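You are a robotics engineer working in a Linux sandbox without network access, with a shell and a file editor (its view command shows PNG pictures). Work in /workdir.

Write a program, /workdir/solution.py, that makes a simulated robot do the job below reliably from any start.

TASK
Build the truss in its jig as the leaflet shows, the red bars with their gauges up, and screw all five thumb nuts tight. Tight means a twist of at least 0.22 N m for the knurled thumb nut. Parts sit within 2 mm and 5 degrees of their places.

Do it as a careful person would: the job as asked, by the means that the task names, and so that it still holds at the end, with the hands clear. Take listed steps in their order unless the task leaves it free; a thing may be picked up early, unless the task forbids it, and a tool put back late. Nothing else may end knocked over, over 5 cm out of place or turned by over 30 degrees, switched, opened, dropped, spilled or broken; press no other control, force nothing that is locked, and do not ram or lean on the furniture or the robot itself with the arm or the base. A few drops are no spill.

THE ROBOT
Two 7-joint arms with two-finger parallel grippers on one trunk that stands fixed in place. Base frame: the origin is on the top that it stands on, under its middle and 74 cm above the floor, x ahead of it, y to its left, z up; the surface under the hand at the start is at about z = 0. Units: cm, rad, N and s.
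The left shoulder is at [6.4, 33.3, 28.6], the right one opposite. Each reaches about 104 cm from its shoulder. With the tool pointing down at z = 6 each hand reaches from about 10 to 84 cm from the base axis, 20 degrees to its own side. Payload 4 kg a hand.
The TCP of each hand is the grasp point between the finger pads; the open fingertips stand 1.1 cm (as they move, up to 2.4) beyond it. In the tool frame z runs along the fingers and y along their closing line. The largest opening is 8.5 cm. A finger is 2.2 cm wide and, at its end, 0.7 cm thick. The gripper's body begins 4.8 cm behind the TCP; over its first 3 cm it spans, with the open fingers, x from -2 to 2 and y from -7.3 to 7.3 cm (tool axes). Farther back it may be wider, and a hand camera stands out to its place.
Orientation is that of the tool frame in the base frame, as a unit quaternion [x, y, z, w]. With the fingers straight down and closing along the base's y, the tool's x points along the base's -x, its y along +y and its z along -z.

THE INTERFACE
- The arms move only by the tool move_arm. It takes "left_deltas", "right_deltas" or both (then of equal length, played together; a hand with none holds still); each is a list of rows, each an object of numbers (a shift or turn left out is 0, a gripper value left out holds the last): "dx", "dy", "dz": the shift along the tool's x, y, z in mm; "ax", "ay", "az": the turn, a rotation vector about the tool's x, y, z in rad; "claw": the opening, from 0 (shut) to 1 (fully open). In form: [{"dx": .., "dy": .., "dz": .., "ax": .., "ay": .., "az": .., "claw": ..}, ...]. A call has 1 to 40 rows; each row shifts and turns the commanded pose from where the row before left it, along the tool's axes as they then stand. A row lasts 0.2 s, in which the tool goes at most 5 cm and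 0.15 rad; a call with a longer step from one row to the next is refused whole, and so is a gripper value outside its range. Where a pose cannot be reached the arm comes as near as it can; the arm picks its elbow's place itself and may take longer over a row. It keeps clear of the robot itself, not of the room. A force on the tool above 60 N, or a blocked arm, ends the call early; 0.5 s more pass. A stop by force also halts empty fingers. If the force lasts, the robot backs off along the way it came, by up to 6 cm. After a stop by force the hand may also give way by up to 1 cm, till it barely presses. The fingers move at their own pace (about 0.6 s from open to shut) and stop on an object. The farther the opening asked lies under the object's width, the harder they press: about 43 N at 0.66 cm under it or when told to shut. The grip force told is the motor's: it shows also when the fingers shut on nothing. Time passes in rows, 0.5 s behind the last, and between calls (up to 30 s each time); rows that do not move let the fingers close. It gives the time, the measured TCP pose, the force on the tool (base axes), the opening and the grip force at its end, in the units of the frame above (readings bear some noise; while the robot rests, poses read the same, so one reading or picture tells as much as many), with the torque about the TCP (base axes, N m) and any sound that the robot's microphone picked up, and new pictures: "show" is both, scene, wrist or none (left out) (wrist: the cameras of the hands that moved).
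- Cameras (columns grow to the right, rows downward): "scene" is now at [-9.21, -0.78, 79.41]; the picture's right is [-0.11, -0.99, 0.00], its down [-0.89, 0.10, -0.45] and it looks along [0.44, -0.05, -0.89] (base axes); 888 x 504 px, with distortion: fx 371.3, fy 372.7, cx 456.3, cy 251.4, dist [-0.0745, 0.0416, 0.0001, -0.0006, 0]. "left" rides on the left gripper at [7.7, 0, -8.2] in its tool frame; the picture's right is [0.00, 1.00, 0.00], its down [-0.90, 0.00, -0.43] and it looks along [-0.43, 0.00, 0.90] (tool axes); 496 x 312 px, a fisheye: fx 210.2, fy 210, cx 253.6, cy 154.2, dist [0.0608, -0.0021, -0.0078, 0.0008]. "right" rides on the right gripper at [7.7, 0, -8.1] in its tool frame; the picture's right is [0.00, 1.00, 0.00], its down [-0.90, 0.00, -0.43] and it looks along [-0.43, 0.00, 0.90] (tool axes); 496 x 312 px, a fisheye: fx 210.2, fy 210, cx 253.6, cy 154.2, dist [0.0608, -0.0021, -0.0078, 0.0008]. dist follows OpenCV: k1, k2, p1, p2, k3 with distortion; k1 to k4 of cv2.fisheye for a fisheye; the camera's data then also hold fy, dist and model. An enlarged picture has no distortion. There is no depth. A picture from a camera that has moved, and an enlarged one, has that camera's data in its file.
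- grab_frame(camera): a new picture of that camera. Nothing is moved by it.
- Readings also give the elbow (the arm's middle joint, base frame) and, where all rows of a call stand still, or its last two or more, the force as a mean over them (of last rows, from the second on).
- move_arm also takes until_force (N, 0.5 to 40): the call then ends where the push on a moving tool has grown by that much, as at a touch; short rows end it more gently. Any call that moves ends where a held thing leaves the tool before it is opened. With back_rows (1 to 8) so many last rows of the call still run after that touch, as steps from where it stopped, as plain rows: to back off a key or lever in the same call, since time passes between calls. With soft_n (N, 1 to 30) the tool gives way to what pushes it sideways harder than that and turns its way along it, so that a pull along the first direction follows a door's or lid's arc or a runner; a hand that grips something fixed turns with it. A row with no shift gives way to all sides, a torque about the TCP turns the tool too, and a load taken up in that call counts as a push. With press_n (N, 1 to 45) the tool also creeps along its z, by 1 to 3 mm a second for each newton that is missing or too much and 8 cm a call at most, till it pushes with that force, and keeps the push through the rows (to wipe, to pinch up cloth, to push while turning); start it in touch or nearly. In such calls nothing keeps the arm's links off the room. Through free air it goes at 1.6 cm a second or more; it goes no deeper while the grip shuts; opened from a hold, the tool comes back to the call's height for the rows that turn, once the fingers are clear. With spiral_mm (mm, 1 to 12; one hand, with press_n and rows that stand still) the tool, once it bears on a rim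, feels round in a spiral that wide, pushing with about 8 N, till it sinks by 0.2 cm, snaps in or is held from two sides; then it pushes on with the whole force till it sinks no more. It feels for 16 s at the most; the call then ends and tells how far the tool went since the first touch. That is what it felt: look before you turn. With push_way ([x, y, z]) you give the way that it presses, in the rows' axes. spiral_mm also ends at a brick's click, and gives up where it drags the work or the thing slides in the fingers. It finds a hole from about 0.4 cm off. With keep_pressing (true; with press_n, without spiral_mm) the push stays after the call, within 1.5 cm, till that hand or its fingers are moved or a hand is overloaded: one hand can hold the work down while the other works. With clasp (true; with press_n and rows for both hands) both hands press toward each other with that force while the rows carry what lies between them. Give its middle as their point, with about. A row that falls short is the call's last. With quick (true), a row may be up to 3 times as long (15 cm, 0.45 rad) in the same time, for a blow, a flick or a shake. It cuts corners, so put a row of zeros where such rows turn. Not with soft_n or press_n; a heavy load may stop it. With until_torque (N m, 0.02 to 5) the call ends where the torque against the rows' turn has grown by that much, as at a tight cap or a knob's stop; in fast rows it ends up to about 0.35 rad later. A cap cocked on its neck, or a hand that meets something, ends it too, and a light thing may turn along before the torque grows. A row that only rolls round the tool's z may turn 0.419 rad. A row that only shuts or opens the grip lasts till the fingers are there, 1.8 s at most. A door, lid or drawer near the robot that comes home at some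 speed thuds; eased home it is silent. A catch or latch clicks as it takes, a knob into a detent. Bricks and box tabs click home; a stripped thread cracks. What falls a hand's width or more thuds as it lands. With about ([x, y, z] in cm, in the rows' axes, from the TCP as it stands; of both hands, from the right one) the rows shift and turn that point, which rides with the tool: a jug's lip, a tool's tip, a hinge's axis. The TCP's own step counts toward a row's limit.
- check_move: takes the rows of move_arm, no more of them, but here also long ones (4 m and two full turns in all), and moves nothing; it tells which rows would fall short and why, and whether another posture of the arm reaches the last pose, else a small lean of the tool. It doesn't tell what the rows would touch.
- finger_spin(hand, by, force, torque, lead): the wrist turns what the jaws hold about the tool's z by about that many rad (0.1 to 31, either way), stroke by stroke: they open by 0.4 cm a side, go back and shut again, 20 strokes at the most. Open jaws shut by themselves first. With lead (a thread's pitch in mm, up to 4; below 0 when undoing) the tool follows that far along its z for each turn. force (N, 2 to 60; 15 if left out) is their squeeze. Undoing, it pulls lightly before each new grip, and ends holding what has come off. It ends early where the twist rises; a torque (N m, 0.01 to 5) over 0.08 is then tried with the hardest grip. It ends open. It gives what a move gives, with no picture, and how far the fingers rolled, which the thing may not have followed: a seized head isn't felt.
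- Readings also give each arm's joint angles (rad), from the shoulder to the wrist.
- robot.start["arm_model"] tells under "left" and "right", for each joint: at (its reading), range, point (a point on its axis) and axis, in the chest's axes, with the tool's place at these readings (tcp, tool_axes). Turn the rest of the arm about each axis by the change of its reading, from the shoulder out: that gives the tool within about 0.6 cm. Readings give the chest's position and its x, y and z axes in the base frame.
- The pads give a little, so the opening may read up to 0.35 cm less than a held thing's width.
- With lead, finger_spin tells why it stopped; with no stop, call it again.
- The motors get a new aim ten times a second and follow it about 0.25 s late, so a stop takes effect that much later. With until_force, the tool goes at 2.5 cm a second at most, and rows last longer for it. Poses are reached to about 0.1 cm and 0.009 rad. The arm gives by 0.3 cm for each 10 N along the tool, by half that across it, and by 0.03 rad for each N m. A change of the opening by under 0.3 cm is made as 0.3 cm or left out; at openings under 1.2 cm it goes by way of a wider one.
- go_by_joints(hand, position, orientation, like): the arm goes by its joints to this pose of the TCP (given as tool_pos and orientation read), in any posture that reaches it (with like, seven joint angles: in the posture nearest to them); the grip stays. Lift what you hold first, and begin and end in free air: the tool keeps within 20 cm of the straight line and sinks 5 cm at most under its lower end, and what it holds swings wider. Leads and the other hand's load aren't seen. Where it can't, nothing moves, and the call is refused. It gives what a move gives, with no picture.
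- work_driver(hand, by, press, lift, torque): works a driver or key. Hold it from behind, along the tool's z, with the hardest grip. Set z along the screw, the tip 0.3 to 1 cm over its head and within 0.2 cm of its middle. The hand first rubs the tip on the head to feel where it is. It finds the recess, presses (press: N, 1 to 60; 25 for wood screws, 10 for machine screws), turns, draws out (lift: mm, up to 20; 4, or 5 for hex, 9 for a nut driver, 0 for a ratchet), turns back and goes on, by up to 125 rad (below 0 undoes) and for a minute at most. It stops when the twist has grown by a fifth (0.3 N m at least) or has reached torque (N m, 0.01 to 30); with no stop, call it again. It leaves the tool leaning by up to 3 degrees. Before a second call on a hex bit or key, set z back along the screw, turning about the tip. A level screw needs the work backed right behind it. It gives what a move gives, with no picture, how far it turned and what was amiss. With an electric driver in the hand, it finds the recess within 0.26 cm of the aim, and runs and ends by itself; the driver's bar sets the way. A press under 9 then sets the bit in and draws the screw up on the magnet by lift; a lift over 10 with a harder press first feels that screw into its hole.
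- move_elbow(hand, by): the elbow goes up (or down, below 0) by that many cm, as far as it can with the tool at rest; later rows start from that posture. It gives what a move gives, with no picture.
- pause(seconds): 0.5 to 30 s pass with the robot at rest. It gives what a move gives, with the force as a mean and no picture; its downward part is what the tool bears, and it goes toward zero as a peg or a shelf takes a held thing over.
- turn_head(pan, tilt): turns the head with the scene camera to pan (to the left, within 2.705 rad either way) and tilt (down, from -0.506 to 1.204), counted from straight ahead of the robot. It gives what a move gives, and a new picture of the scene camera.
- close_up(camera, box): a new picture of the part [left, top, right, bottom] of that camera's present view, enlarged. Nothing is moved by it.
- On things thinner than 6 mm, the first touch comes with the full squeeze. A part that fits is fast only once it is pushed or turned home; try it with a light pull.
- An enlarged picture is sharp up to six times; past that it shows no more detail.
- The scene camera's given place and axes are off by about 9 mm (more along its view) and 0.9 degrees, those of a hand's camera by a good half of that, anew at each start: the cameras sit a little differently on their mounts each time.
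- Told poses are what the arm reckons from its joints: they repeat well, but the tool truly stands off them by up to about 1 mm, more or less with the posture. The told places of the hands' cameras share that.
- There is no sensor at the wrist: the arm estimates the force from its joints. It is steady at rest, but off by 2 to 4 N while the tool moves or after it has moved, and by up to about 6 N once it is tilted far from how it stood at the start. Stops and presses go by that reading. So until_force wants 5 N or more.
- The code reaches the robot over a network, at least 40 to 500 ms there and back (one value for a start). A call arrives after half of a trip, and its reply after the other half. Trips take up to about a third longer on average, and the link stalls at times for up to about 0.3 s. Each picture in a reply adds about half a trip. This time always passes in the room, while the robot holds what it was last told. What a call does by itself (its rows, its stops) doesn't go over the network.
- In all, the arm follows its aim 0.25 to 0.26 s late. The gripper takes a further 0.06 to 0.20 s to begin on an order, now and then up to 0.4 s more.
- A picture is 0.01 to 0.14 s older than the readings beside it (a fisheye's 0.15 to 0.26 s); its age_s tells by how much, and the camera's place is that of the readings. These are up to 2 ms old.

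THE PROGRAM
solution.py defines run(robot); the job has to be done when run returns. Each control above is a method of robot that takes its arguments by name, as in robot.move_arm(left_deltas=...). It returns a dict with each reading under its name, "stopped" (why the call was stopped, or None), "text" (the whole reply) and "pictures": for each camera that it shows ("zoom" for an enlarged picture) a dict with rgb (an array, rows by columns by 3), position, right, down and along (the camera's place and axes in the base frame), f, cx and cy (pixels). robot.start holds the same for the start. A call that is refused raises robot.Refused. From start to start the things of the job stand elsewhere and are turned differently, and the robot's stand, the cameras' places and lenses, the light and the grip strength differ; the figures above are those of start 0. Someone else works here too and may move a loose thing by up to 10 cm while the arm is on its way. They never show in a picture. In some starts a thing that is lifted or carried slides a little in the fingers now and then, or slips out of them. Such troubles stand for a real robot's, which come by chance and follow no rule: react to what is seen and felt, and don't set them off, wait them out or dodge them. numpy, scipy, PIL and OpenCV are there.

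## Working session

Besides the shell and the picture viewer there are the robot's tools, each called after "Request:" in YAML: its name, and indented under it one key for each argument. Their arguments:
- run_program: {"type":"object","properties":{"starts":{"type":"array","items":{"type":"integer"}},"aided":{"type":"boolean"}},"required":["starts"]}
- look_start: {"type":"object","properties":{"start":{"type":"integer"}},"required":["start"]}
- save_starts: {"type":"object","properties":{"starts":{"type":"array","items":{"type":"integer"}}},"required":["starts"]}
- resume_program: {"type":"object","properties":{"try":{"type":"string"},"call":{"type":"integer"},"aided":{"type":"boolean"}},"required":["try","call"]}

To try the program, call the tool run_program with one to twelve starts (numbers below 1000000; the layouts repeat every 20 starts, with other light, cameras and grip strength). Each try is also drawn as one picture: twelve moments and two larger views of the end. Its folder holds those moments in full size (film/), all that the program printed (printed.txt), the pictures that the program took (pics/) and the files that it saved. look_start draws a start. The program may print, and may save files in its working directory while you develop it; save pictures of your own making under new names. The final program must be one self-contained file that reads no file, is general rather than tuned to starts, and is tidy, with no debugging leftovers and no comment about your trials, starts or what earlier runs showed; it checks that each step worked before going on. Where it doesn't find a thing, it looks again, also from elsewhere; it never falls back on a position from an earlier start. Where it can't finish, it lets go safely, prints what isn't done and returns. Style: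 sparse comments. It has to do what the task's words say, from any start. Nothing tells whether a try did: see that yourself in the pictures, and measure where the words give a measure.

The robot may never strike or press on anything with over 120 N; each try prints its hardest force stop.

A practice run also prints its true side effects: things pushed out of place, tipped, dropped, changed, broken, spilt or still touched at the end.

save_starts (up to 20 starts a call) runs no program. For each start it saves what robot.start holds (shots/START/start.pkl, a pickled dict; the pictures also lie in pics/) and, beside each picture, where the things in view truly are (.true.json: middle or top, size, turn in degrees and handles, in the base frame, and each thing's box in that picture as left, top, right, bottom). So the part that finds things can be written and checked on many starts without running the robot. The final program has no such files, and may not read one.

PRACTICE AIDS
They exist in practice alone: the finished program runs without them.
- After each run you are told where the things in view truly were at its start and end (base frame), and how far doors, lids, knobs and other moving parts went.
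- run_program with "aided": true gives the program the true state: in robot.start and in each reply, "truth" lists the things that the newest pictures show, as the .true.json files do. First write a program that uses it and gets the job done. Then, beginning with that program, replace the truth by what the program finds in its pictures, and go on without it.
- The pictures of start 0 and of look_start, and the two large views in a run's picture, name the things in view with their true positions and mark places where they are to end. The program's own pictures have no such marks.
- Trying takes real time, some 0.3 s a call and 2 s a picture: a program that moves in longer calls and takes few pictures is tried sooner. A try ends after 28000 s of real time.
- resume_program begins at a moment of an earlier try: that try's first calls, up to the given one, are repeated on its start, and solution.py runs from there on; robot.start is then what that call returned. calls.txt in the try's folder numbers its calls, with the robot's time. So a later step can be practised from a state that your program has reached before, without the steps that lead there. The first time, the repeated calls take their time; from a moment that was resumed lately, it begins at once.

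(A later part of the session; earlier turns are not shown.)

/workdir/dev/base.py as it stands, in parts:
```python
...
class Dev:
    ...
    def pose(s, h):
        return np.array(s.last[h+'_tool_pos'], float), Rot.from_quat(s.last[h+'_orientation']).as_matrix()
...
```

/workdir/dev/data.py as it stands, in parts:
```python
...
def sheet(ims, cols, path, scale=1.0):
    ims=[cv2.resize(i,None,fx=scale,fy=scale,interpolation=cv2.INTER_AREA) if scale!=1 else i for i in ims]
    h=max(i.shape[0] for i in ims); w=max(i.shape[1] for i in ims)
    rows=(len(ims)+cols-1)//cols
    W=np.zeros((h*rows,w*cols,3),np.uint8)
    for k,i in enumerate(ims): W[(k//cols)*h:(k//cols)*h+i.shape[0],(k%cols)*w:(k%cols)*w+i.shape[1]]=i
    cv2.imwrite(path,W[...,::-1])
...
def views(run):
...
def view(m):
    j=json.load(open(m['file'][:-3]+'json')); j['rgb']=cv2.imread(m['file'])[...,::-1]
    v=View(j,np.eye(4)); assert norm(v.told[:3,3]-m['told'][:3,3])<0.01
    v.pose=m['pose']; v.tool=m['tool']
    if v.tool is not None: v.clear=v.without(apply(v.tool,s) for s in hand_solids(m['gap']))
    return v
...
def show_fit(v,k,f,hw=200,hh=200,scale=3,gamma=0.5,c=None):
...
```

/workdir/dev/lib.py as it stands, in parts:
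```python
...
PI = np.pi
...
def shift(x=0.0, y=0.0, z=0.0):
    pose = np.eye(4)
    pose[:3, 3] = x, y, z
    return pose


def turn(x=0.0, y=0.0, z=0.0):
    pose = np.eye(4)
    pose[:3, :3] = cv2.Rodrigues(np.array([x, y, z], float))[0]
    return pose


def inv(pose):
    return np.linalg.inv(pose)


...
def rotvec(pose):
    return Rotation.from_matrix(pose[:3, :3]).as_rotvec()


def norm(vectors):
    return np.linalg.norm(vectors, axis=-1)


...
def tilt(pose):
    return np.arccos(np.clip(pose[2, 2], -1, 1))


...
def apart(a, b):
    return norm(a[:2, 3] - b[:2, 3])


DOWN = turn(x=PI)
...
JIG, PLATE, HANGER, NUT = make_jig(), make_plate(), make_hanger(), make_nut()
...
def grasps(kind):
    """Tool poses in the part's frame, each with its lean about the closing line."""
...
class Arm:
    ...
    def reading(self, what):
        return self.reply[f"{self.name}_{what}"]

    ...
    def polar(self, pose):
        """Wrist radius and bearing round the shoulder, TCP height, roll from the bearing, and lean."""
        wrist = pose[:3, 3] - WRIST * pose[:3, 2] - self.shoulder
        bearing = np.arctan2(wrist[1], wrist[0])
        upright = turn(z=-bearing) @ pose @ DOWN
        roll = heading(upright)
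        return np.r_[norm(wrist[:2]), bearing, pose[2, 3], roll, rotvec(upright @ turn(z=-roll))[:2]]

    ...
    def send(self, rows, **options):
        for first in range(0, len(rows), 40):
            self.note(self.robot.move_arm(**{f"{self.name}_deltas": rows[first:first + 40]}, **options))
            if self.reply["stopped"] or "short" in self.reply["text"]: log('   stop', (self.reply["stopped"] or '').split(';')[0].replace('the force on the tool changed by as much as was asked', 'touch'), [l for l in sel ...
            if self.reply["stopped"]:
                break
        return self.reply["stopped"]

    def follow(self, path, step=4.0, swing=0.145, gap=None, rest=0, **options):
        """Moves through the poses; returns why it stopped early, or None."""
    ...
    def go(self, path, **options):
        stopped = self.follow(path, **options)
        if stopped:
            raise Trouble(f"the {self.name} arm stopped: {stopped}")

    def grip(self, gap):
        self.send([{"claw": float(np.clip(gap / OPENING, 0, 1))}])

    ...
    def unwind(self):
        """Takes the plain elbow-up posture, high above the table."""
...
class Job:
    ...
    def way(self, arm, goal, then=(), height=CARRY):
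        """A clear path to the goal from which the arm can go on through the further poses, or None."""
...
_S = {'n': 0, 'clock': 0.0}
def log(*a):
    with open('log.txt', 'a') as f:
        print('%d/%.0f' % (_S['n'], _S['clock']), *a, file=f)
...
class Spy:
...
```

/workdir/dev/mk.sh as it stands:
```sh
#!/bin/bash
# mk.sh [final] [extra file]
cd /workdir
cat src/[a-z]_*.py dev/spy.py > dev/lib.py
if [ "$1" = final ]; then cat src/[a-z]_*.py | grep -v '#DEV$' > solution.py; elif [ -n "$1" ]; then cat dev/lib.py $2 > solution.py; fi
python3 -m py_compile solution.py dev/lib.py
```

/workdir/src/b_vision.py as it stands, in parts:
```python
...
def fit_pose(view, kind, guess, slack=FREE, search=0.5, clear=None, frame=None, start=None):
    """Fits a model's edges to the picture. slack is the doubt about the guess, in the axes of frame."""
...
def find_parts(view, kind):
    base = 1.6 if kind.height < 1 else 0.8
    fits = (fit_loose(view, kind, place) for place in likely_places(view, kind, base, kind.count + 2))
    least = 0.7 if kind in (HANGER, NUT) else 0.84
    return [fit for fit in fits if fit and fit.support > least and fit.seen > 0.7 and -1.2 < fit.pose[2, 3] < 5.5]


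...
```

```bash
cd /workdir; awk '$2=="seat"{s=$3} s==13||s==14' runs/012_start21/log.txt | grep "stroke\|sight\|stop\|started\|nut h" | cut -c1-150 | head -34; for s in 20 21 23 25 34; do echo "== $s"; awk '$2=="seat"{printf "\n s%s:",$3} $2=="nut"{printf " h%s",$4} $2=="stroke"{printf "."} /torque grew/{printf "T"} $2=="spin"{printf " spin(%s)",$3} $2=="sight"{printf " %s ",$6}' runs/012_start$s/log.txt | grep "s1[3-7]"; done; cat dev/m3.py | head -70
```

```text
265/447    stop stopped in row 9 (left hand): touch []
265/447    nut height 0.69
266/453    started [-0.08  -0.014  0.655] [-1.1, 2.4, 3.3]
270/457    sight 0.95 1.0 0.02 0.59 [-0.014  0.017  0.587] 0.0
275/474    stroke [ 0.089 -0.026 -0.218] -2.36 2.62 13.0 [-2.3, 3.7, 0.8] [0.45, 0.785, -1.061, 2.176, 1.014, 0.815, 1.342]
278/482    stop stopped in row 3 (left hand): the torque grew by the amount asked []
278/482    stroke [ 0.059  0.034 -0.268] 1.59 2.62 12.1 [-0.1, -1.0, 1.4] [1.449, 0.501, 0.377, 2.215, -0.382, 0.487, -1.196]
285/499    sight 0.91 1.0 0.11 0.49 [0.108 0.038 0.48 ] 0.002
290/514    stroke [ 0.025  0.025 -0.193] -2.35 2.62 14.6 [-1.7, 1.2, 4.4] [0.398, 0.881, -1.192, 2.183, 1.117, 0.929, 1.23]
293/524    stroke [ 0.055  0.005 -0.333] -2.36 2.62 13.0 [-1.3, 0.4, 2.2] [0.459, 0.784, -1.044, 2.18, 1.016, 0.803, 1.342]
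296/536    stroke [ 0.015  0.045 -0.423] -2.35 2.62 13.3 [-1.6, -1.0, 3.4] [0.485, 0.754, -0.993, 2.185, 0.986, 0.759, 1.365]
299/546    stroke [ 0.005  0.045 -0.553] -2.35 2.62 13.4 [0.9, 0.7, 3.8] [0.489, 0.757, -0.991, 2.189, 1.002, 0.756, 1.353]
302/558    stroke [-0.065  0.075 -0.643] -2.35 2.62 15.5 [-3.1, -2.2, 2.4] [0.529, 0.716, -0.915, 2.194, 0.948, 0.698, 1.407]
305/568    stroke [ 0.035  0.005 -0.703] -2.35 2.62 12.8 [-0.5, 1.2, 5.4] [0.504, 0.747, -0.962, 2.187, 0.983, 0.738, 1.372]
308/580    stop stopped in row 12 (left hand): the torque grew by the amount asked []
308/580    stroke [ 0.005  0.075 -0.723] -1.7 2.73 17.0 [3.3, -0.9, 2.2] [0.768, 0.576, -0.536, 2.197, 0.602, 0.511, 1.096]
315/600    sight 0.91 1.0 0.04 0.05 [ 0.031 -0.017  0.047] 0.005
345/644    stop stopped in row 5 (left hand): touch []
361/666    stop stopped in row 5 (left hand): touch []
374/685    stop stopped in row 10 (left hand): touch []
374/685    nut height 0.63
375/690    started [ 0.031 -0.004  0.588] [1.2, 1.4, 2.3]
379/694    sight 0.96 1.0 0.02 0.58 [-0.009 -0.018  0.578] 0.002
384/711    stroke [-0.028  0.033  0.192] -2.35 2.62 12.4 [-0.8, 1.4, 5.1] [0.075, 0.887, -1.155, 2.075, 1.059, 0.956, 1.325]
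387/722    stroke [0.042 0.013 0.082] -2.35 2.62 12.2 [2.6, -1.4, 1.5] [0.119, 0.82, -1.054, 2.075, 0.99, 0.874, 1.395]
390/732    stroke [ 0.002  0.043 -0.088] -2.35 2.62 12.9 [0.8, 0.7, 2.1] [0.117, 0.826, -1.054, 2.077, 0.997, 0.871, 1.389]
393/742    stroke [ 0.052  0.003 -0.148] -2.35 2.62 12.6 [2.2, 2.6, 2.0] [0.099, 0.857, -1.1, 2.079, 1.038, 0.909, 1.349]
396/752    stroke [ 0.002  0.033 -0.298] -2.35 2.62 12.0 [0.7, 2.1, 1.6] [0.12, 0.829, -1.051, 2.077, 1.002, 0.869, 1.388]
399/762    stroke [ 0.092  0.023 -0.378] -2.35 2.62 12.0 [2.1, 1.7, 2.3] [0.133, 0.815, -1.021, 2.077, 0.984, 0.846, 1.407]
402/772    stroke [ 0.052  0.023 -0.548] -2.35 2.62 12.3 [0.4, -0.1, 2.2] [0.126, 0.831, -1.04, 2.08, 1.011, 0.86, 1.377]
405/780    stop stopped in row 4 (left hand): the torque grew by the amount asked []
405/780    stroke [ 0.012  0.033 -0.598] 1.2 2.59 12.7 [0.0, -0.5, 0.2] [1.026, 0.545, 0.298, 2.115, -0.3, 0.52, -0.894]
412/803    sight 0.98 1.0 0.02 0.03 [-0.006 -0.016 -0.017] 0.006
== 20
 s13: h0.71 0.62 T. spin(None) 0.55 T. spin(None) 0.45 ..T. spin(None) 0.23 
 s14:
 s14:
 s14:
 s14:
 s14:
 s14:
 s14:
 s14:
== 21
 s13: h0.69 0.59 .T. spin(None) 0.49 ......T. spin(the) 0.05 
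 s14:
 s14:
 s14:
 s14: h0.63 0.58 .......T. spin(the) 0.03 
 s15: h0.69 0.59 ..T. spin(None) 0.48 ....T. spin(the) 0.04 
 s16: h0.7 0.62 .........T. spin(the) 0.02 
 s17:
 s17:
 s17: h0.67 0.59 ........T. spin(the) 0.05 
== 23
 s13:
 s13:
 s13: h0.65 0.68 .......T. spin(the) 0.02 
 s14: h0.7 0.6 T. spin(None) 0.52 ......T. spin(the) 0.05 
 s15: h0.72 0.56 ........T. spin(the) 0.03 
 s16:
 s16:
 s16: h0.62 0.6 ..T. spin(None) 0.38 ....T. spin(the) 0.04 
 s17:
 s17: h0.64 0.63 .......T. spin(the) 0.02 
== 25
 s13: h0.69 0.68 .......T. spin(None) 0.05 T. spin(the) 0.04 
 s14:
 s14: h0.72 0.59 .....T. spin(None) 0.18 .T. spin(the) 0.02 
 s15:
 s15: h0.73 0.59 ..T. spin(None) 0.37 ....T. spin(the) 0.08 
 s16: h0.7 0.58 .......T. spin(None) 0.03 T. spin(the) 0.02 
 s17:
 s17: h0.69 0.57 ..T. spin(None) 0.37 ...T. spin(None) 0.3 T. spin(None) 0.07 
== 34
 s13: h0.78 0.66 .....T. spin(None) 0.22 T. spin(None) 0.2 T. spin(None) 0.18 
 s14:
 s14:
 s14:
 s14:
 s14:
 s14:
 s14:
 s14:
from geo import *
cal=np.array([0.4057, -0.1716, 1.4516, -0.0042, -0.0051, 0.0013])
V=[load(f'../runs/003_start19/plate{i}.pkl') for i in (0,3,4,5)]
def vert(c,r,z0,z1,cam,n=3):
    d=cam[:2]-c[:2]; d/=np.linalg.norm(d); p=np.array([-d[1],d[0]])*r
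    return np.vstack([line([*(c[:2]+s*p),z0],[*(c[:2]+s*p),z1],n,.2) for s in(-1,1)])
V=[load(f'../runs/003_start19/nut{i}.pkl') for i in (0,1,2,3,4)]
cs=[]
for v in V:
    m=(v['rgb'].max(2)<45).astype(np.uint8); n,l,st,ce=cv2.connectedComponentsWithStats(m); cs.append(ce[1+st[1:,4].argmax()])
B=load('../runs/003_start19/bar3.pkl'); B1=load('../runs/003_start19/bar1.pkl')
def r0(z): return np.concatenate([(proj(v,z[:6],np.array([[26.5,-16,2.4]]))[0]-c)/3 for v,c in zip(V[1:],cs[1:])]+[z[:3]/1,z[3:6]/.01,
 (proj(B,z,np.array([[42.5,-17.7,2.4],[32.5,-17.7,2.4]]))-(np.array([[1046,1324],[1046,1588]])/.85-[992,1488])).ravel()/3,
 (proj(B1,z,np.array([[42.5,-17.7,2.4],[32.5,-17.7,2.4]]))-(np.array([[61,1472],[347,1472]])/.85-[0,1488])).ravel()/3])
z=least_squares(r0,np.zeros(6)); print(z.x.round(3),z.fun.round(1)); cal=z.x
def nut(x,cam):
    c=np.array([x['x'],x['y'],0]); a=np.arctan2(*(cam-c)[1::-1])
    return np.vstack([circ(c+[0,0,x['z']],x['hr']),circ(c+[0,0,x['z']],x['kr'],24,a-1.3,a+1.3),circ(c+[0,0,x['fz']],2.0,24,a-1.9,a+1.9),circ(c+[0,0,x['bz']],2.0,10,a-.7,a+.7),vert(c,x['ko'],1.3,2.2,cam)])
x=dict(x=26.5,y=-16,z=2.4,hr=.31,kr=1.27,fz=1.1,bz=.8,ko=1.32)
V=V[1:]
x,cal,off=fit(V,nut,x,['x','y'],cal,True,[14,8,5])
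x,cal,off=fit(V,nut,x,list(x),cal,True,[8,5,3,2,2]); print(off.round(3))
draw(V,nut,x,cal,off,'../v/c.png',4)
V=[load(f'../runs/003_start19/bar{i}.pkl') for i in (1,2,3,4)]
def bar(x,cam):
    z=x['z']; E=[line([-4.4,s*x['w'],z],[4.4,s*x['w'],z],12,.02) for s in(-1,1)]
    E+=[circ([s*x['h'],0,z],x['hr']) for s in (-1,1)]+[circ([x['h'],0,z],x['er'],12,-2,2),circ([-x['h'],0,z],x['er'],12,np.pi-2,np.pi+2)]
    E+=[line([s*x[k],-.2,z],[s*x[k],.2,z],2) for s in (-1,1) for k in ('g1','g2','g3')]
    return xf(np.vstack(E),x['yaw'],[x['x'],x['y'],0])
x=dict(x=37.5,y=-17.7,z=2.4,yaw=0,w=.4,h=5,hr=.3,er=.55,g1=.7,g2=.9,g3=1.3)
x,cal,off=fit(V,bar,x,['x','y','yaw'],cal,True,[8,5])
x,cal,off=fit(V,bar,x,list(x),cal,True,[5,3,2,2]); print(off.round(3))
draw(V,bar,x,cal,off,'../v/d.png',4)
```

```bash
cd /workdir; grep -B1 finger_spin runs/00[45]_start19/calls.txt | cut -c1-60; grep -n "finger_spin" runs/00[45]_start19/solution.py | cut -c1-220; grep -ih "rolled\|stroke" runs/00[45]_start19/printed.txt runs/00[45]_start19/log.txt 2>/dev/null| cut -c1-250 | head; for s in 21 25 34; do grep -B1 finger_spin runs/012_start$s/calls.txt | awk '/finger_spin/{printf "%.1f ", $2-t} {t=$2}'; echo; done; awk '$2=="seat"{s=$3} s==13' runs/012_start34/log.txt | grep "stroke\|sight\|stop\|started\|nut h" | cut -c1-150 | tail -12
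```

```text
runs/004_start19/calls.txt-70 83.8 s move_arm
runs/004_start19/calls.txt:71 146.8 s finger_spin
runs/004_start19/calls.txt-72 146.9 s close_up
runs/004_start19/calls.txt:73 218.5 s finger_spin
runs/004_start19/calls.txt-74 218.6 s close_up
runs/004_start19/calls.txt:75 257.6 s finger_spin
runs/004_start19/calls.txt-76 257.6 s close_up
runs/004_start19/calls.txt:77 269.1 s finger_spin
runs/004_start19/solution.py:118:        d.last = robot.finger_spin(hand=h, by=25, force=15, torque=0.3, lead=1.0); print(time.time()-t); short(d.last, h)
{'stopped': None, 'clock': 146.8, 'right_tool_pos': [26.55, -4.49, 6.57], 'right_orientation': [-0.086, 0.996, 0.001, -0.004], 'right_force': [-0.6, -1.2, -1.6], 'right_mean force': [-0.64, -1.21, -1.65], 'right_wrist_torque': [0.13, -0.3, 0.02], 'ri
{'stopped': None, 'clock': 218.5, 'right_tool_pos': [26.63, -4.45, 6.4], 'right_orientation': [-0.084, 0.996, 0.001, -0.001], 'right_force': [-0.6, 0.1, -1.7], 'right_mean force': [-0.65, 0.1, -1.69], 'right_wrist_torque': [0.08, 0.01, -0.03], 'right
{'stopped': 'the twist at the wrist rose to the torque asked for', 'clock': 257.6, 'right_tool_pos': [26.57, -4.52, 6.31], 'right_orientation': [0.912, -0.409, -0.002, -0.006], 'right_force': [0.4, -0.7, -1.6], 'right_mean force': [0.4, -0.76, -1.56]
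{'stopped': 'the twist at the wrist rose to the torque asked for', 'clock': 269.1, 'right_tool_pos': [26.56, -4.52, 6.31], 'right_orientation': [0.907, -0.421, -0.001, -0.004], 'right_force': [0.3, 1.5, -0.6], 'right_mean force': [0.3, 1.5, -0.57], '
7.5 12.1 15.1 7.6 14.3 12.4 13.9 
8.1 11.9 7.6 12.2 7.5 13.0 7.6 12.0 7.5 7.5 7.5 
7.6 7.7 7.6 
361/632    stroke [-0.085  0.028 -0.415] -2.36 2.64 6.1 [-0.2, -2.6, 1.5] [1.737, 1.129, 1.023, 1.159, -0.929, 1.307, -1.833]
364/643    stroke [-0.075  0.018 -0.525] -2.36 2.64 6.6 [-1.1, -4.1, -0.4] [1.766, 1.176, 1.138, 1.164, -1.03, 1.367, -1.789]
367/654    stroke [-0.055  0.018 -0.645] -2.36 2.64 6.3 [-2.2, -2.3, -0.8] [1.689, 1.08, 0.874, 1.159, -0.801, 1.236, -1.894]
370/662    stop stopped in row 2 (right hand): the torque grew by the amount asked []
370/662    stroke [-0.025 -0.052 -0.725] 1.95 2.64 7.7 [1.1, -0.8, -0.4] [1.011, 1.077, -0.717, 1.115, 0.672, 1.175, 1.564]
377/678    sight 0.92 1.0 0.05 0.22 [ 0.043 -0.024  0.217] 0.005
382/690    stop stopped in row 2 (right hand): the torque grew by the amount asked []
382/690    stroke [-0.072  0.007 -0.127] 2.25 2.79 12.3 [0.9, -0.6, 1.2] [1.028, 1.065, -0.684, 1.115, 0.648, 1.166, 1.869]
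389/707    sight 0.92 1.0 0.04 0.2 [ 0.042 -0.014  0.199] 0.006
394/719    stop stopped in row 2 (right hand): the torque grew by the amount asked []
394/719    stroke [-0.083 -0.049  0.077] 2.24 2.73 8.9 [-0.1, -1.6, -0.8] [1.047, 1.044, -0.62, 1.117, 0.579, 1.147, 1.894]
401/736    sight 0.91 1.0 0.01 0.18 [0.012 0.005 0.177] 0.006
```

```bash
cd /workdir && cat > dev/x_ctl.py <<'E'

def run(robot):
    robot = Spy(robot); job = Job(robot); job.back=45
    for arm in job.arms: arm.unwind()
    for arm,x,y in ((job.arms[1],44,-1),(job.arms[1],21,26),(job.arms[0],20,3)):
        for n in (6,8,10):
            b=np.arctan2(y-arm.shoulder[1],x-arm.shoulder[0])
            goal=shift(x,y,12)@turn(z=b+n*PI/16)@DOWN
            arm.go(job.way(arm,goal,height=12),gap=3.6)
            t=_S['clock']; out=[]
            for i in range(2):
                arm.grip(2.6)
                st=arm.send([{"az": PI / 8} for _ in range(n)], until_torque=0.15); out.append((bool(st),arm.reading('wrist_torque')[2],arm.reading('joint angles')[2::4],round(apart(arm.tool,goal),2)))
                arm.aim=arm.tool; arm.grip(3.6)
                arm.follow([goal@turn(z=a) for a in np.linspace(n*PI/16-arm.polar(arm.tool)[3],0,3)[1:]],swing=0.14) if st else arm.send([{"az": -PI / 8} for _ in range(n)])
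                arm.aim=arm.tool; out.append(arm.reading('joint angles')[2::4])
            log(arm.name,n,'rad/s',round(2*n*PI/8/(_S['clock']-t),2),out)
E
dev/mk.sh dev dev/x_ctl.py
```

```text
(no output)
```

Request:
run_program:
  starts: [0]

```text
start 0: the program ran to its end; ended at 208 s after 96 calls; force stops 0; side effects: none; picture: runs/013_start0/film.png
truly, at the start (base frame, cm): truss jig middle [31.2, -3.9, 1.3], turned 171.0 degrees; gusset plate middle [43.5, 32.7, 2.2], turned -90.0 degrees; gusset plate middle [43.1, 19.1, 1.9], turned 175.0 degrees; gusset plate middle [34.9, 34.9, 2.2], turned -147.0 degrees; gusset plate middle [35.0, 24.3, 2.2], turned -90.0 degrees; gusset plate middle [21.8, 33.5, 2.0], turned -74.0 degrees; chord bar middle [42.5, -24.3, 2.1], turned 0.0 degrees; chord bar middle [42.5, -34.5, 2.1], turned 0.0 degrees; chord bar middle [42.5, -41.3, 2.1], turned 0.0 degrees; plain bar middle [42.5, -31.1, 2.1], turned 0.0 degrees; plain bar middle [42.5, -44.7, 2.1], turned 0.0 degrees; gauged bar middle [42.5, -27.7, 2.1], turned 0.0 degrees; gauged bar middle [42.5, -37.9, 2.1], turned 0.0 degrees; load hanger middle [26.7, 24.3, 1.9], turned -90.0 degrees; knurled thumb nut middle [30.6, -27.3, 1.6], turned -70.0 degrees; knurled thumb nut middle [31.5, -34.5, 1.6], turned -90.0 degrees
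truly, at the end (base frame, cm): truss jig middle [31.2, -3.9, 1.3], turned 171.0 degrees; gusset plate middle [43.5, 32.7, 2.2], turned -90.0 degrees; gusset plate middle [43.1, 19.1, 1.9], turned 175.0 degrees; gusset plate middle [34.9, 34.9, 2.2], turned -147.0 degrees; gusset plate middle [35.0, 24.3, 2.2], turned -90.0 degrees; gusset plate middle [21.8, 33.5, 2.0], turned -74.0 degrees; chord bar middle [42.5, -24.3, 2.1], turned 0.0 degrees; chord bar middle [42.5, -34.5, 2.1], turned 0.0 degrees; chord bar middle [42.5, -41.3, 2.1], turned 0.0 degrees; plain bar middle [42.5, -31.1, 2.1], turned 0.0 degrees; plain bar middle [42.5, -44.7, 2.1], turned 0.0 degrees; gauged bar middle [42.5, -27.7, 2.1], turned 0.0 degrees; gauged bar middle [42.5, -37.9, 2.1], turned 0.0 degrees; load hanger middle [26.7, 24.3, 1.9], turned -90.0 degrees; knurled thumb nut middle [30.6, -27.3, 1.6], turned -70.0 degrees; knurled thumb nut middle [31.5, -34.5, 1.6], turned -90.0 degrees
```

```bash
cd /workdir && cat runs/013_start0/log.txt | cut -c1-160; awk '$2=="seat"{s=$3} s==14' runs/012_start34/log.txt | grep -v "jig\|plate\|found\|pre\|stop\|level" | cut -c1-150 | head -18;  awk '$2=="seat"{s=$3} s==14' runs/012_start21/log.txt | grep "seat\|options\|hold\|look" | cut -c1-150 | head -14
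```

```text
13/36    stop stopped in row 6 (right hand): the torque grew by the amount asked []
15/42 right 6 rad/s 0.27 [(False, -0.04, [1.215, -0.428], 0.07), [-0.546, 0.836], (True, 0.15, [1.208, -0.426], 0.1), [0.658, 1.593]]
25/63 right 8 rad/s 0.33 [(False, 0.05, [1.524, -0.679], 0.03), [-0.75, 1.093], (False, 0.15, [1.094, -0.887], 0.01), [-1.22, 0.805]]
35/82 right 10 rad/s 0.43 [(False, 0.09, [1.145, -1.251], 0.1), [-1.183, 1.227], (False, 0.07, [1.223, -1.208], 0.12), [-1.103, 1.272]]
45/100 right 6 rad/s 0.33 [(False, 0.16, [0.775, -0.796], 0.05), [-0.96, 0.71], (False, -0.16, [0.773, -0.794], 0.04), [-0.962, 0.714]]
55/117 right 8 rad/s 0.41 [(False, 0.17, [1.244, -1.005], 0.14), [-1.026, 1.086], (False, 0.01, [1.244, -1.005], 0.16), [-1.031, 1.075]]
59/123    stop stopped in row 10 (right hand): the torque grew by the amount asked []
65/143 right 10 rad/s 0.31 [(True, 0.01, [0.972, -1.496], 0.09), [0.115, 2.032], (False, 0.14, [1.175, -1.414], 0.06), [-0.845, 1.553]]
76/170 left 6 rad/s 0.34 [(False, 0.08, [-1.414, 0.117], 0.25), [0.279, -1.019], (False, -0.07, [-1.412, 0.113], 0.28), [0.298, -1.007]]
86/186 left 8 rad/s 0.41 [(False, 0.04, [-1.417, 0.529], 0.06), [0.885, -0.991], (False, 0.01, [-1.415, 0.518], 0.04), [0.881, -1.0]]
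96/208 left 10 rad/s 0.39 [(False, 0.02, [-1.389, 0.939], 0.13), [1.422, -0.967], (False, 0.01, [-1.436, 0.901], 0.15), [1.421, -0.97]]
404/743 seat 14 thumb nut
404/743   options 168 [(0.59, 'left', 0.0), (0.61, 'left', 0.0), (0.63, 'left', 0.0)]
407/751    look 1.0 [ 19.558 -16.348   0.847] [ 0.036 -0.034  0.091] [ 0.005  0.005 -0.   ] 0.005
410/756   grip left 2.85 20.7 [-0.054 -0.027  0.003] [-0.4, -1.7, 0.6] [1.379, 0.796, 0.133, 1.616, -0.143, 0.738, -0.127]
413/760    hold 0.95 0.67 [-0.055 -0.028 -0.166] [-0.    -0.086 -0.   ] gap 2.85 free 0.95 -0.086
416/765    hold 0.97 0.67 [0.052 0.001 0.078] [0.    0.077 0.   ] gap 2.85 free 0.97 0.077
418/770    low [-0.011 -0.041  0.068] [-0.004  0.    -0.002] [-1.3, 0.0, 5.8] [0.941, 0.663, 0.131, 1.913, -0.155, 0.567, 0.291]
420/773 seat 14 thumb nut
420/773   options 261 [(0.22, 'left', 0.0), (0.26, 'left', 0.0), (0.29, 'left', 0.0)]
423/776    look 1.0 [34.33   0.473  1.476] [-0.048 -0.049  0.019] [-0.003 -0.001 -0.   ] 0.002
426/781   grip left 2.85 19.8 [ 0.003 -0.013 -0.001] [-0.8, 0.0, 2.7] [0.934, 0.667, 0.124, 1.901, -0.141, 0.586, 0.278]
429/785    hold 0.95 0.67 [-0.057 -0.03  -0.133] [-0.    -0.087 -0.   ] gap 2.85 free 0.95 -0.087
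432/790    hold 0.95 0.67 [0.061 0.001 0.079] [-0.     0.085 -0.   ] gap 2.85 free 0.95 0.085
434/795    low [0.026 0.004 0.049] [-0.003 -0.005 -0.002] [-1.0, 1.6, 4.9] [0.932, 0.667, 0.119, 1.899, -0.134, 0.586, 0.271]
436/798 seat 14 thumb nut
436/798   options 261 [(0.22, 'left', 0.0), (0.26, 'left', 0.0), (0.29, 'left', 0.0)]
439/801    look 1.0 [34.375  0.498  1.436] [ 0.01  -0.008 -0.015] [-0.004 -0.002  0.   ] 0.004
442/806   grip left 2.79 19.5 [0.001 0.039 0.038] [0.4, -1.5, 1.9] [0.925, 0.668, 0.108, 1.899, -0.122, 0.585, 0.26]
315/600 seat 14 thumb nut
315/600   options 217 [(0.23, 'left', 0.0), (0.26, 'left', 0.0), (0.31, 'left', 0.0)]
318/604    look 1.0 [ 24.688 -16.767   0.836] [ 0.022 -0.019  0.006] [ 0.002 -0.006 -0.   ] 0.004
324/612    hold 0.95 0.67 [-0.02  -0.011 -0.07 ] [-0.   -0.09 -0.  ] gap 2.8 free 0.95 -0.09
327/616    hold 0.89 0.67 [-0.016  0.     0.017] [0. 0. 0.] gap 2.8 free 0.89 0.001
331/624 seat 14 thumb nut
331/624   options 230 [(0.11, 'left', 0.0), (0.18, 'left', 0.0), (0.19, 'left', 0.0)]
334/627    look 1.0 [40.448 22.06   1.472] [ 0.042 -0.069  0.094] [-0.007 -0.003  0.   ] 0.006
340/635    hold 0.95 0.67 [ 0.004 -0.01  -0.029] [-0.    -0.083 -0.   ] gap 2.8 free 0.95 -0.083
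343/638    hold 0.92 0.67 [-0.007 -0.001  0.007] [-0.  0. -0.] gap 2.8 free 0.92 -0.001
347/646 seat 14 thumb nut
347/646   options 230 [(0.11, 'left', 0.0), (0.19, 'left', 0.0), (0.19, 'left', 0.0)]
350/649    look 1.0 [40.354 22.085  1.442] [-0.042 -0.045  0.083] [-0.007 -0.003  0.   ] 0.006
356/657    hold 0.92 0.67 [-0.026 -0.013 -0.138] [ 0.    -0.086  0.   ] gap 2.8 free 0.92 -0.086
```

```bash
cd /workdir; grep -h "'clock': \(146.8\|218.5\|257.6\|269.1\)" runs/004_start19/printed.txt | python3 -c "
import sys
for l in sys.stdin: print(l[l.find('right_finger'):][:520])"; grep -h "'clock': 83.8" runs/004_start19/printed.txt | cut -c1-140; cd dev; cat > t.py <<'E'
from data import *
ims=[]
for run,n,k in (('012_start34',413,14),('012_start34',416,14),('012_start21',324,14),('012_start21',327,14),('012_start20',291,13)):
    v=view(views(run)[n]); 
    hold=inv([g for g,l in grasps(NUT) if l==0][0]); guess=v.tool@hold; frame=v.tool@shift(z=hold[2,3]-.33)
    f=fit_pose(v,NUT,guess,(0.6,0.1,0.4,0.01,0.2,0.02),0.5,frame=frame); print(f.support,rotvec(inv(v.tool)@f.pose@inv(hold)))
    ims.append(show_fit(v,NUT,f,100,130,1.6,1.0))
sheet(ims,5,'../v/a.png')
E
OMP_NUM_THREADS=1 python3 t.py
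```

```text
right_finger_gap': 3.92, 'right_gripper_force': 0.1, 'right_joint angles': [1.571, 0.654, 0.902, 2.168, -0.826, 0.717, -3.065], 'right_elbow': [6.81, -6.98, 61.7], 'fingers rolled': 17.104, 'strokes': 6}

right_finger_gap': 3.92, 'right_gripper_force': 0.0, 'right_joint angles': [1.576, 0.661, 0.906, 2.169, -0.836, 0.714, -3.063], 'right_elbow': [6.72, -6.81, 61.5], 'fingers rolled': 15.708, 'strokes': 6}

right_finger_gap': 3.97, 'right_gripper_force': 0.0, 'right_joint angles': [1.171, 0.52, 0.314, 2.169, -0.347, 0.489, -1.431], 'right_elbow': [14.7, -13.79, 65.02], 'fingers rolled': 4.957, 'strokes': 4}

right_finger_gap': 3.97, 'right_gripper_force': 0.1, 'right_joint angles': [1.18, 0.522, 0.325, 2.168, -0.353, 0.492, -1.452], 'right_elbow': [14.59, -13.7, 64.99], 'fingers rolled': 0.035, 'strokes': 2}

{'stopped': "stopped in row 10 (right hand): the force on the tool changed by as much as was asked; the commanded pose now lies on the row's
0.9444444444444444 [-0.    -0.088 -0.   ]
0.9444444444444444 [-0.    -0.009 -0.   ]
0.9736842105263158 [-0.    -0.003 -0.   ]
0.868421052631579 [-0.    -0.083 -0.   ]
0.9473684210526315 [ 0.001 -0.01   0.   ]
```

View /workdir/v/a.png

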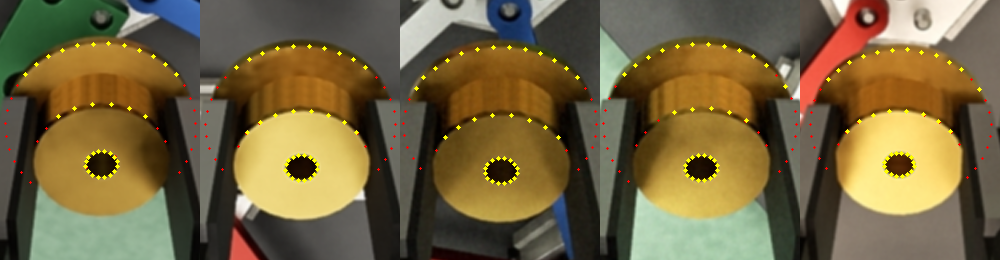

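```bash
cd /workdir; awk -F/ '$1>=340 && $1<=372' runs/012_start20/log.txt | grep "found\|look" | cut -c1-120 | head -12; for x in "23 119 134" "23 472 500" "25 83 135" "25 384 400" "34 120 134" "34 50 75"; do set -- $x; echo "== $1"; awk -F/ -v a=$2 -v b=$3 '$1>=a && $1<=b' runs/012_start$1/log.txt | grep "look\|grip\|TROUBLE\|height\|sight\|hold" | cut -c1-112; done
```

```text
342/556   found thumb nut [46.594 -1.633  0.864] 0.03 0.92
343/556   found thumb nut [ 24.668 -30.251   0.757] 0.0 1.0
343/556   found thumb nut [ 24.646 -38.842   0.78 ] 0.0 1.0
343/556   found thumb nut [ 31.464 -34.557   0.763] 0.0 1.0
343/556   found thumb nut [ 31.448 -43.055   0.762] 0.01 1.0
348/567   found thumb nut [46.272 -1.631  1.294] 0.04 0.9
349/567   found thumb nut [ 24.658 -30.25    0.769] 0.0 1.0
349/567   found thumb nut [ 31.471 -34.574   0.735] 0.0 1.0
349/567   found thumb nut [ 24.632 -38.84    0.792] 0.0 1.0
349/567   found thumb nut [ 31.449 -43.071   0.738] 0.0 1.0
353/574    look 0.82 [41.808 -2.252 -0.461] [-4.465 -0.621 -1.755] [-0.144  0.263  0.   ] 0.258
361/584   found thumb nut [46.524 -1.639  0.932] 0.03 0.9
== 23
120/203   grip left 4.4 28.4 [-0.033  0.003  0.027] [0.7, 0.6, -0.1] [0.321, 0.651, 0.696, 2.255, -0.883, 0.527,
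122/204 TROUBLE the left arm stopped: stopped in row 4 (left hand): the held thing left the tool; the commanded 
128/212    look 1.0 [38.624 39.021  0.753] [-0.009  0.011 -0.088] [-0.015 -0.004 -0.002] 0.009
131/216   grip left 4.4 28.4 [-0.064  0.008  0.039] [1.1, 0.7, -0.5] [0.384, 0.684, 0.794, 2.253, -0.948, 0.585,
134/221    hold 1.0 0.72 [ 0.032 -0.024 -0.117] [ 0.001  0.    -0.   ] gap 4.4 free 1.0 0.001
== 23
473/921   grip right 2.85 31.5 [-0.05   0.031  0.053] [-1.0, 1.7, 0.8] [-0.019, 0.522, 0.482, 2.487, -0.726, 0.3
475/923 TROUBLE the right arm stopped: stopped in row 7 (right hand): the held thing left the tool; the commande
481/930    look 1.0 [ 28.198 -37.873   0.838] [ 0.034 -0.085  0.027] [-0.002 -0.001 -0.   ] 0.005
484/934   grip right 2.72 35.3 [0.    0.036 0.003] [-0.4, 0.7, 0.0] [0.089, 0.51, 0.377, 2.482, -0.548, 0.305, 0
486/937 TROUBLE the right arm stopped: stopped in row 8 (right hand): the held thing left the tool; the commande
492/944    look 1.0 [ 30.624 -33.05    0.888] [ 0.017 -0.082  0.178] [-0.004 -0.005 -0.   ] 0.003
495/948   grip right 2.75 29.7 [-0.046  0.07   0.005] [-1.2, -0.5, 0.9] [0.14, 0.489, 0.204, 2.503, -0.557, 0.18
498/953    hold 0.83 0.67 [-0.055 -0.027  0.001] [-0. -0.  0.] gap 2.75 free 0.86 -0.006
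500/958    nut height 0.62
== 25
85/140    hold 0.98 0.73 [ 0.028 -0.048  0.006] [-0.     0.001  0.002] gap 4.4 free 0.98 0.015
86/142 TROUBLE the left arm stopped: stopped in row 4 (left hand): the held thing left the tool; the commanded p
94/156    look 0.97 [ 31.27  -12.65    1.425] [-0.697  0.343  0.46 ] [ 0.092  0.019 -0.012] 0.083
97/162   grip right 4.4 43.8 [ 0.179  0.117 -0.136] [1.6, -0.1, 4.4] [0.686, 0.553, 0.115, 2.213, -0.305, 0.435,
100/164    hold 0.98 0.73 [ 0.022  0.087 -0.468] [-0.013  0.081  0.008] gap 4.4 free 0.98 0.081
102/170    height 0.52
106/173    hold 0.98 0.72 [-0.003  0.004  0.002] [-0.002  0.    -0.   ] gap 4.4 free 0.98 0.001
108/180    height 0.55
112/183    hold 0.96 0.72 [-0.002  0.002  0.004] [-0.001 -0.    -0.   ] gap 4.4 free 0.96 -0.001
114/189    height 0.54
118/193    hold 1.0 0.72 [ 0.017  0.001 -0.024] [ 0.005  0.028 -0.003] gap 4.4 free 1.0 0.028
120/199    height 0.57
121/201 TROUBLE the gusset plate does not go in
134/221    look 0.94 [ 31.007 -12.799   1.404] [-0.474  0.13   0.395] [-0.059 -0.046  0.035] 0.091
== 25
386/683    look 1.0 [ 31.538 -34.456   0.87 ] [0.018 0.16  0.131] [0.002 0.003 0.   ] 0.004
389/688   grip right 1.85 0.2 [ 0.059 -0.037 -0.009] [1.7, 1.7, 0.2] [0.059, 0.494, 0.152, 2.468, -0.36, 0.197, 
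389/688 TROUBLE the fingers did not close on a thumb nut
397/699    look 1.0 [ 36.308 -25.969   0.869] [0.071 0.125 0.044] [-0.002 -0.003  0.   ] 0.004
400/704   grip right 2.64 42.7 [ 0.059 -0.037 -0.071] [2.6, 0.6, 1.5] [0.374, 0.539, 0.192, 2.299, -0.304, 0.325
== 34
121/215   grip left 4.41 21.9 [-0.044  0.045 -0.109] [-0.6, -1.0, 1.8] [-0.073, 0.644, 0.572, 2.166, -0.702, 0.5
123/217 TROUBLE the left arm stopped: stopped in row 5 (left hand): the held thing left the tool; the commanded 
129/224    look 0.92 [38.07  49.214  0.838] [ 0.176  0.215 -0.317] [-0.004  0.009 -0.003] 0.006
132/228   grip left 4.41 17.5 [ 0.011  0.07  -0.039] [0.1, -1.7, 1.1] [-0.058, 0.648, 0.571, 2.162, -0.71, 0.52,
== 34
50/102    look 1.0 [29.717 40.986  1.208] [ 0.215  0.384 -0.01 ] [-0.013  0.008 -0.008] 0.004
53/107   grip right 4.41 17.9 [ 0.032  0.021 -0.013] [0.9, -0.1, 1.2] [1.037, 1.211, -0.515, 0.798, 0.424, 0.895
56/110    hold 0.98 0.85 [-0.292  0.08   0.335] [ 0.001  0.001 -0.007] gap 4.41 free 0.98 0.009
58/116    height 0.16
63/121    sight 1.0 1.0 0.18 0.33 [-0.06   0.143  0.3  ] 0.016
65/123    sight 1.0 1.0 0.18 0.32 [-0.055  0.14   0.29 ] 0.015
65/123 TROUBLE not seated
68/126    look 1.0 [21.489 26.745  1.421] [-0.075  0.063  0.017] [ 0.09  -0.05  -0.001] 0.103
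72/132   grip right 4.41 17.7 [-0.021  0.003 -0.091] [1.5, 0.0, 1.6] [1.026, 0.998, -0.552, 1.292, 0.557, 0.899,
75/134    hold 0.88 0.71 [-0.003  0.068 -0.054] [-0.001  0.     0.005] gap 4.41 free 0.94 0.019
```

```bash
cd /workdir/dev; cat > t.py <<'E'
from data import *
ims=[]
for run,n,p in (('012_start34',50,(29.7,41,.8)),('012_start34',68,(21.5,26.7,1.4)),('012_start25',94,(31.27,-12.65,1.4))):
    v=view(views(run)[n]); f=min(find_parts(v,PLATE),key=lambda f:norm(f.pose[:3,3]-p)); print(f.support,f.pose[:3,3],tilt(f.pose))
    ims.append(show_fit(v,PLATE,f,170,170,2.5,1.0))
sheet(ims,3,'../v/a.png')
E
OMP_NUM_THREADS=1 python3 t.py; cd ..; for s in 20 21 23 25 34 37; do echo -n "$s: "; awk '$2=="seat"{k=substr($4,1,1)} $2=="level"{gsub(/\]/,"");printf "%s%.2f ",k,$NF}' runs/012_start$s/log.txt | cut -c1-150; echo; done;  for s in 20 21 23 25 34 37; do echo -n "$s: "; awk '$2=="seat"{k=substr($4,1,1)} $2=="height"{printf "%s%s",k,$3} $2=="sight"&&k!="t"{printf "(%s,%s,%s) ",$3,$5,$6}' runs/012_start$s/log.txt | sed 's/0\././g'; echo; done
```

```text
1.0 [29.751 40.994  0.844] 0.028429491646578865
1.0 [21.522 26.877  1.66 ] 0.12190534687972171
0.9722222222222222 [ 31.27  -12.65    1.425] 0.08281936866559178
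20: g0.70 g0.73 g0.83 b1.79 b1.79 b1.78 w1.86 w1.88 r1.80 r1.77 l1.42 t0.85 

21: g0.74 g0.75 g0.73 g0.70 g0.75 b1.77 b1.78 b1.75 w1.81 w1.82 r1.78 r1.77 l1.47 t0.87 t0.83 t1.45 t1.43 t1.47 t0.84 t1.45 t1.46 

23: g0.71 g0.77 g0.71 g0.72 g0.73 g0.74 g0.74 b1.78 b1.77 b1.78 w1.87 w1.88 r1.81 r1.77 l1.42 t0.87 t1.47 t1.49 t0.88 t0.81 t0.92 t0.83 t0.88 t0.89 t1.44 

25: g0.72 g0.71 g0.75 b1.79 b1.80 b1.81 w1.84 w1.84 r1.78 r1.79 l1.49 t0.82 t0.87 t0.86 t0.84 t1.45 t0.81 t0.86 t1.46 

34: g1.21 g0.76 g0.73 g0.74 g0.70 g0.77 g0.75 b1.78 b1.73 b1.76 w1.84 w1.85 r1.78 r1.76 l1.46 t0.84 t0.84 t1.48 t1.43 t1.42 t1.42 t1.48 t1.44 t1.46 

37: g0.80 g0.71 g0.78 g0.77 g0.82 g0.81 g0.78 g0.78 g0.79 g0.78 g0.80 g0.77 g0.79 

20: g-.03(1.0,.03,.05) g.02(1.0,.06,.05) g-.01(1.0,.07,.05) g.03(1.0,.17,.06) g-.05(1.0,.06,.03) b.08(.91,.06,.1) b.01(.93,.06,.06) b.05(.96,.07,.05) w.01(.86,.03,.02) w.04(.83,.06,.1) r.01(.91,.05,.07) r.02(.91,.03,.13) l-.09(.89,.1,.29) 
21: g.01(1.0,.06,.04) g.0(1.0,.07,.03) g-.02(1.0,.08,.02) g-.09(1.0,.12,.05) g-.01(1.0,.03,.02) b.0(.95,.04,.03) b.01(.96,.05,.03) b.02(.95,.04,.02) w-.02(.86,.07,.05) w.04(.76,.06,.06) r-.0(.92,.06,.2) r.06(.92,.09,.22) l-.12(.93,.15,.2) 
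23: g-.05(1.0,.03,.05) g.02(1.0,.04,.04) g.02(1.0,.17,.04) g-.05(.96,.08,.05) g.03(1.0,.08,.04) b.06(.96,.07,.28) b.02(.96,.1,.24) b.05(.95,.11,.26) w-.02(.83,.07,.11) w.06(.82,.06,.11) r-.01(.87,.09,.19) r.01(.91,.06,.16) l.06(.95,.24,.33) (.94,.24,.29) 
25: g.06(1.0,.02,.02) g.03(1.0,.08,.04) g.52g.55g.54g.57g.15(.92,.11,.02) g.14(1.0,.06,.03) g.08(1.0,.14,.03) b.01(.99,.05,.15) b.05(.99,.04,.06) b.04(.97,.05,.1) w.03(.88,.05,.04) w.06(.91,.1,.02) r.33r.12(.97,.06,.17) r.04(.99,.11,.15) l.06(.93,.09,.09) 
34: g.16(1.0,.18,.33) (1.0,.18,.32) g.16(.85,.11,.09) g-.07(1.0,.04,.06) g.04(1.0,.09,.01) g-.02(1.0,.02,.03) g-.04(1.0,.08,.02) b.1(.99,.07,.06) b.07(1.0,.04,.27) b.05(1.0,.06,.21) w-.04(.86,.04,.04) w.0(.87,.04,.01) r.08(.86,.05,.04) r.06(.92,.1,.27) l-.02(.94,.04,.03) 
37: g.1(.77,.09,.04) g-.02(1.0,.04,.05) g-.02(1.0,.03,.02) g-.03(1.0,.1,.05) 
```

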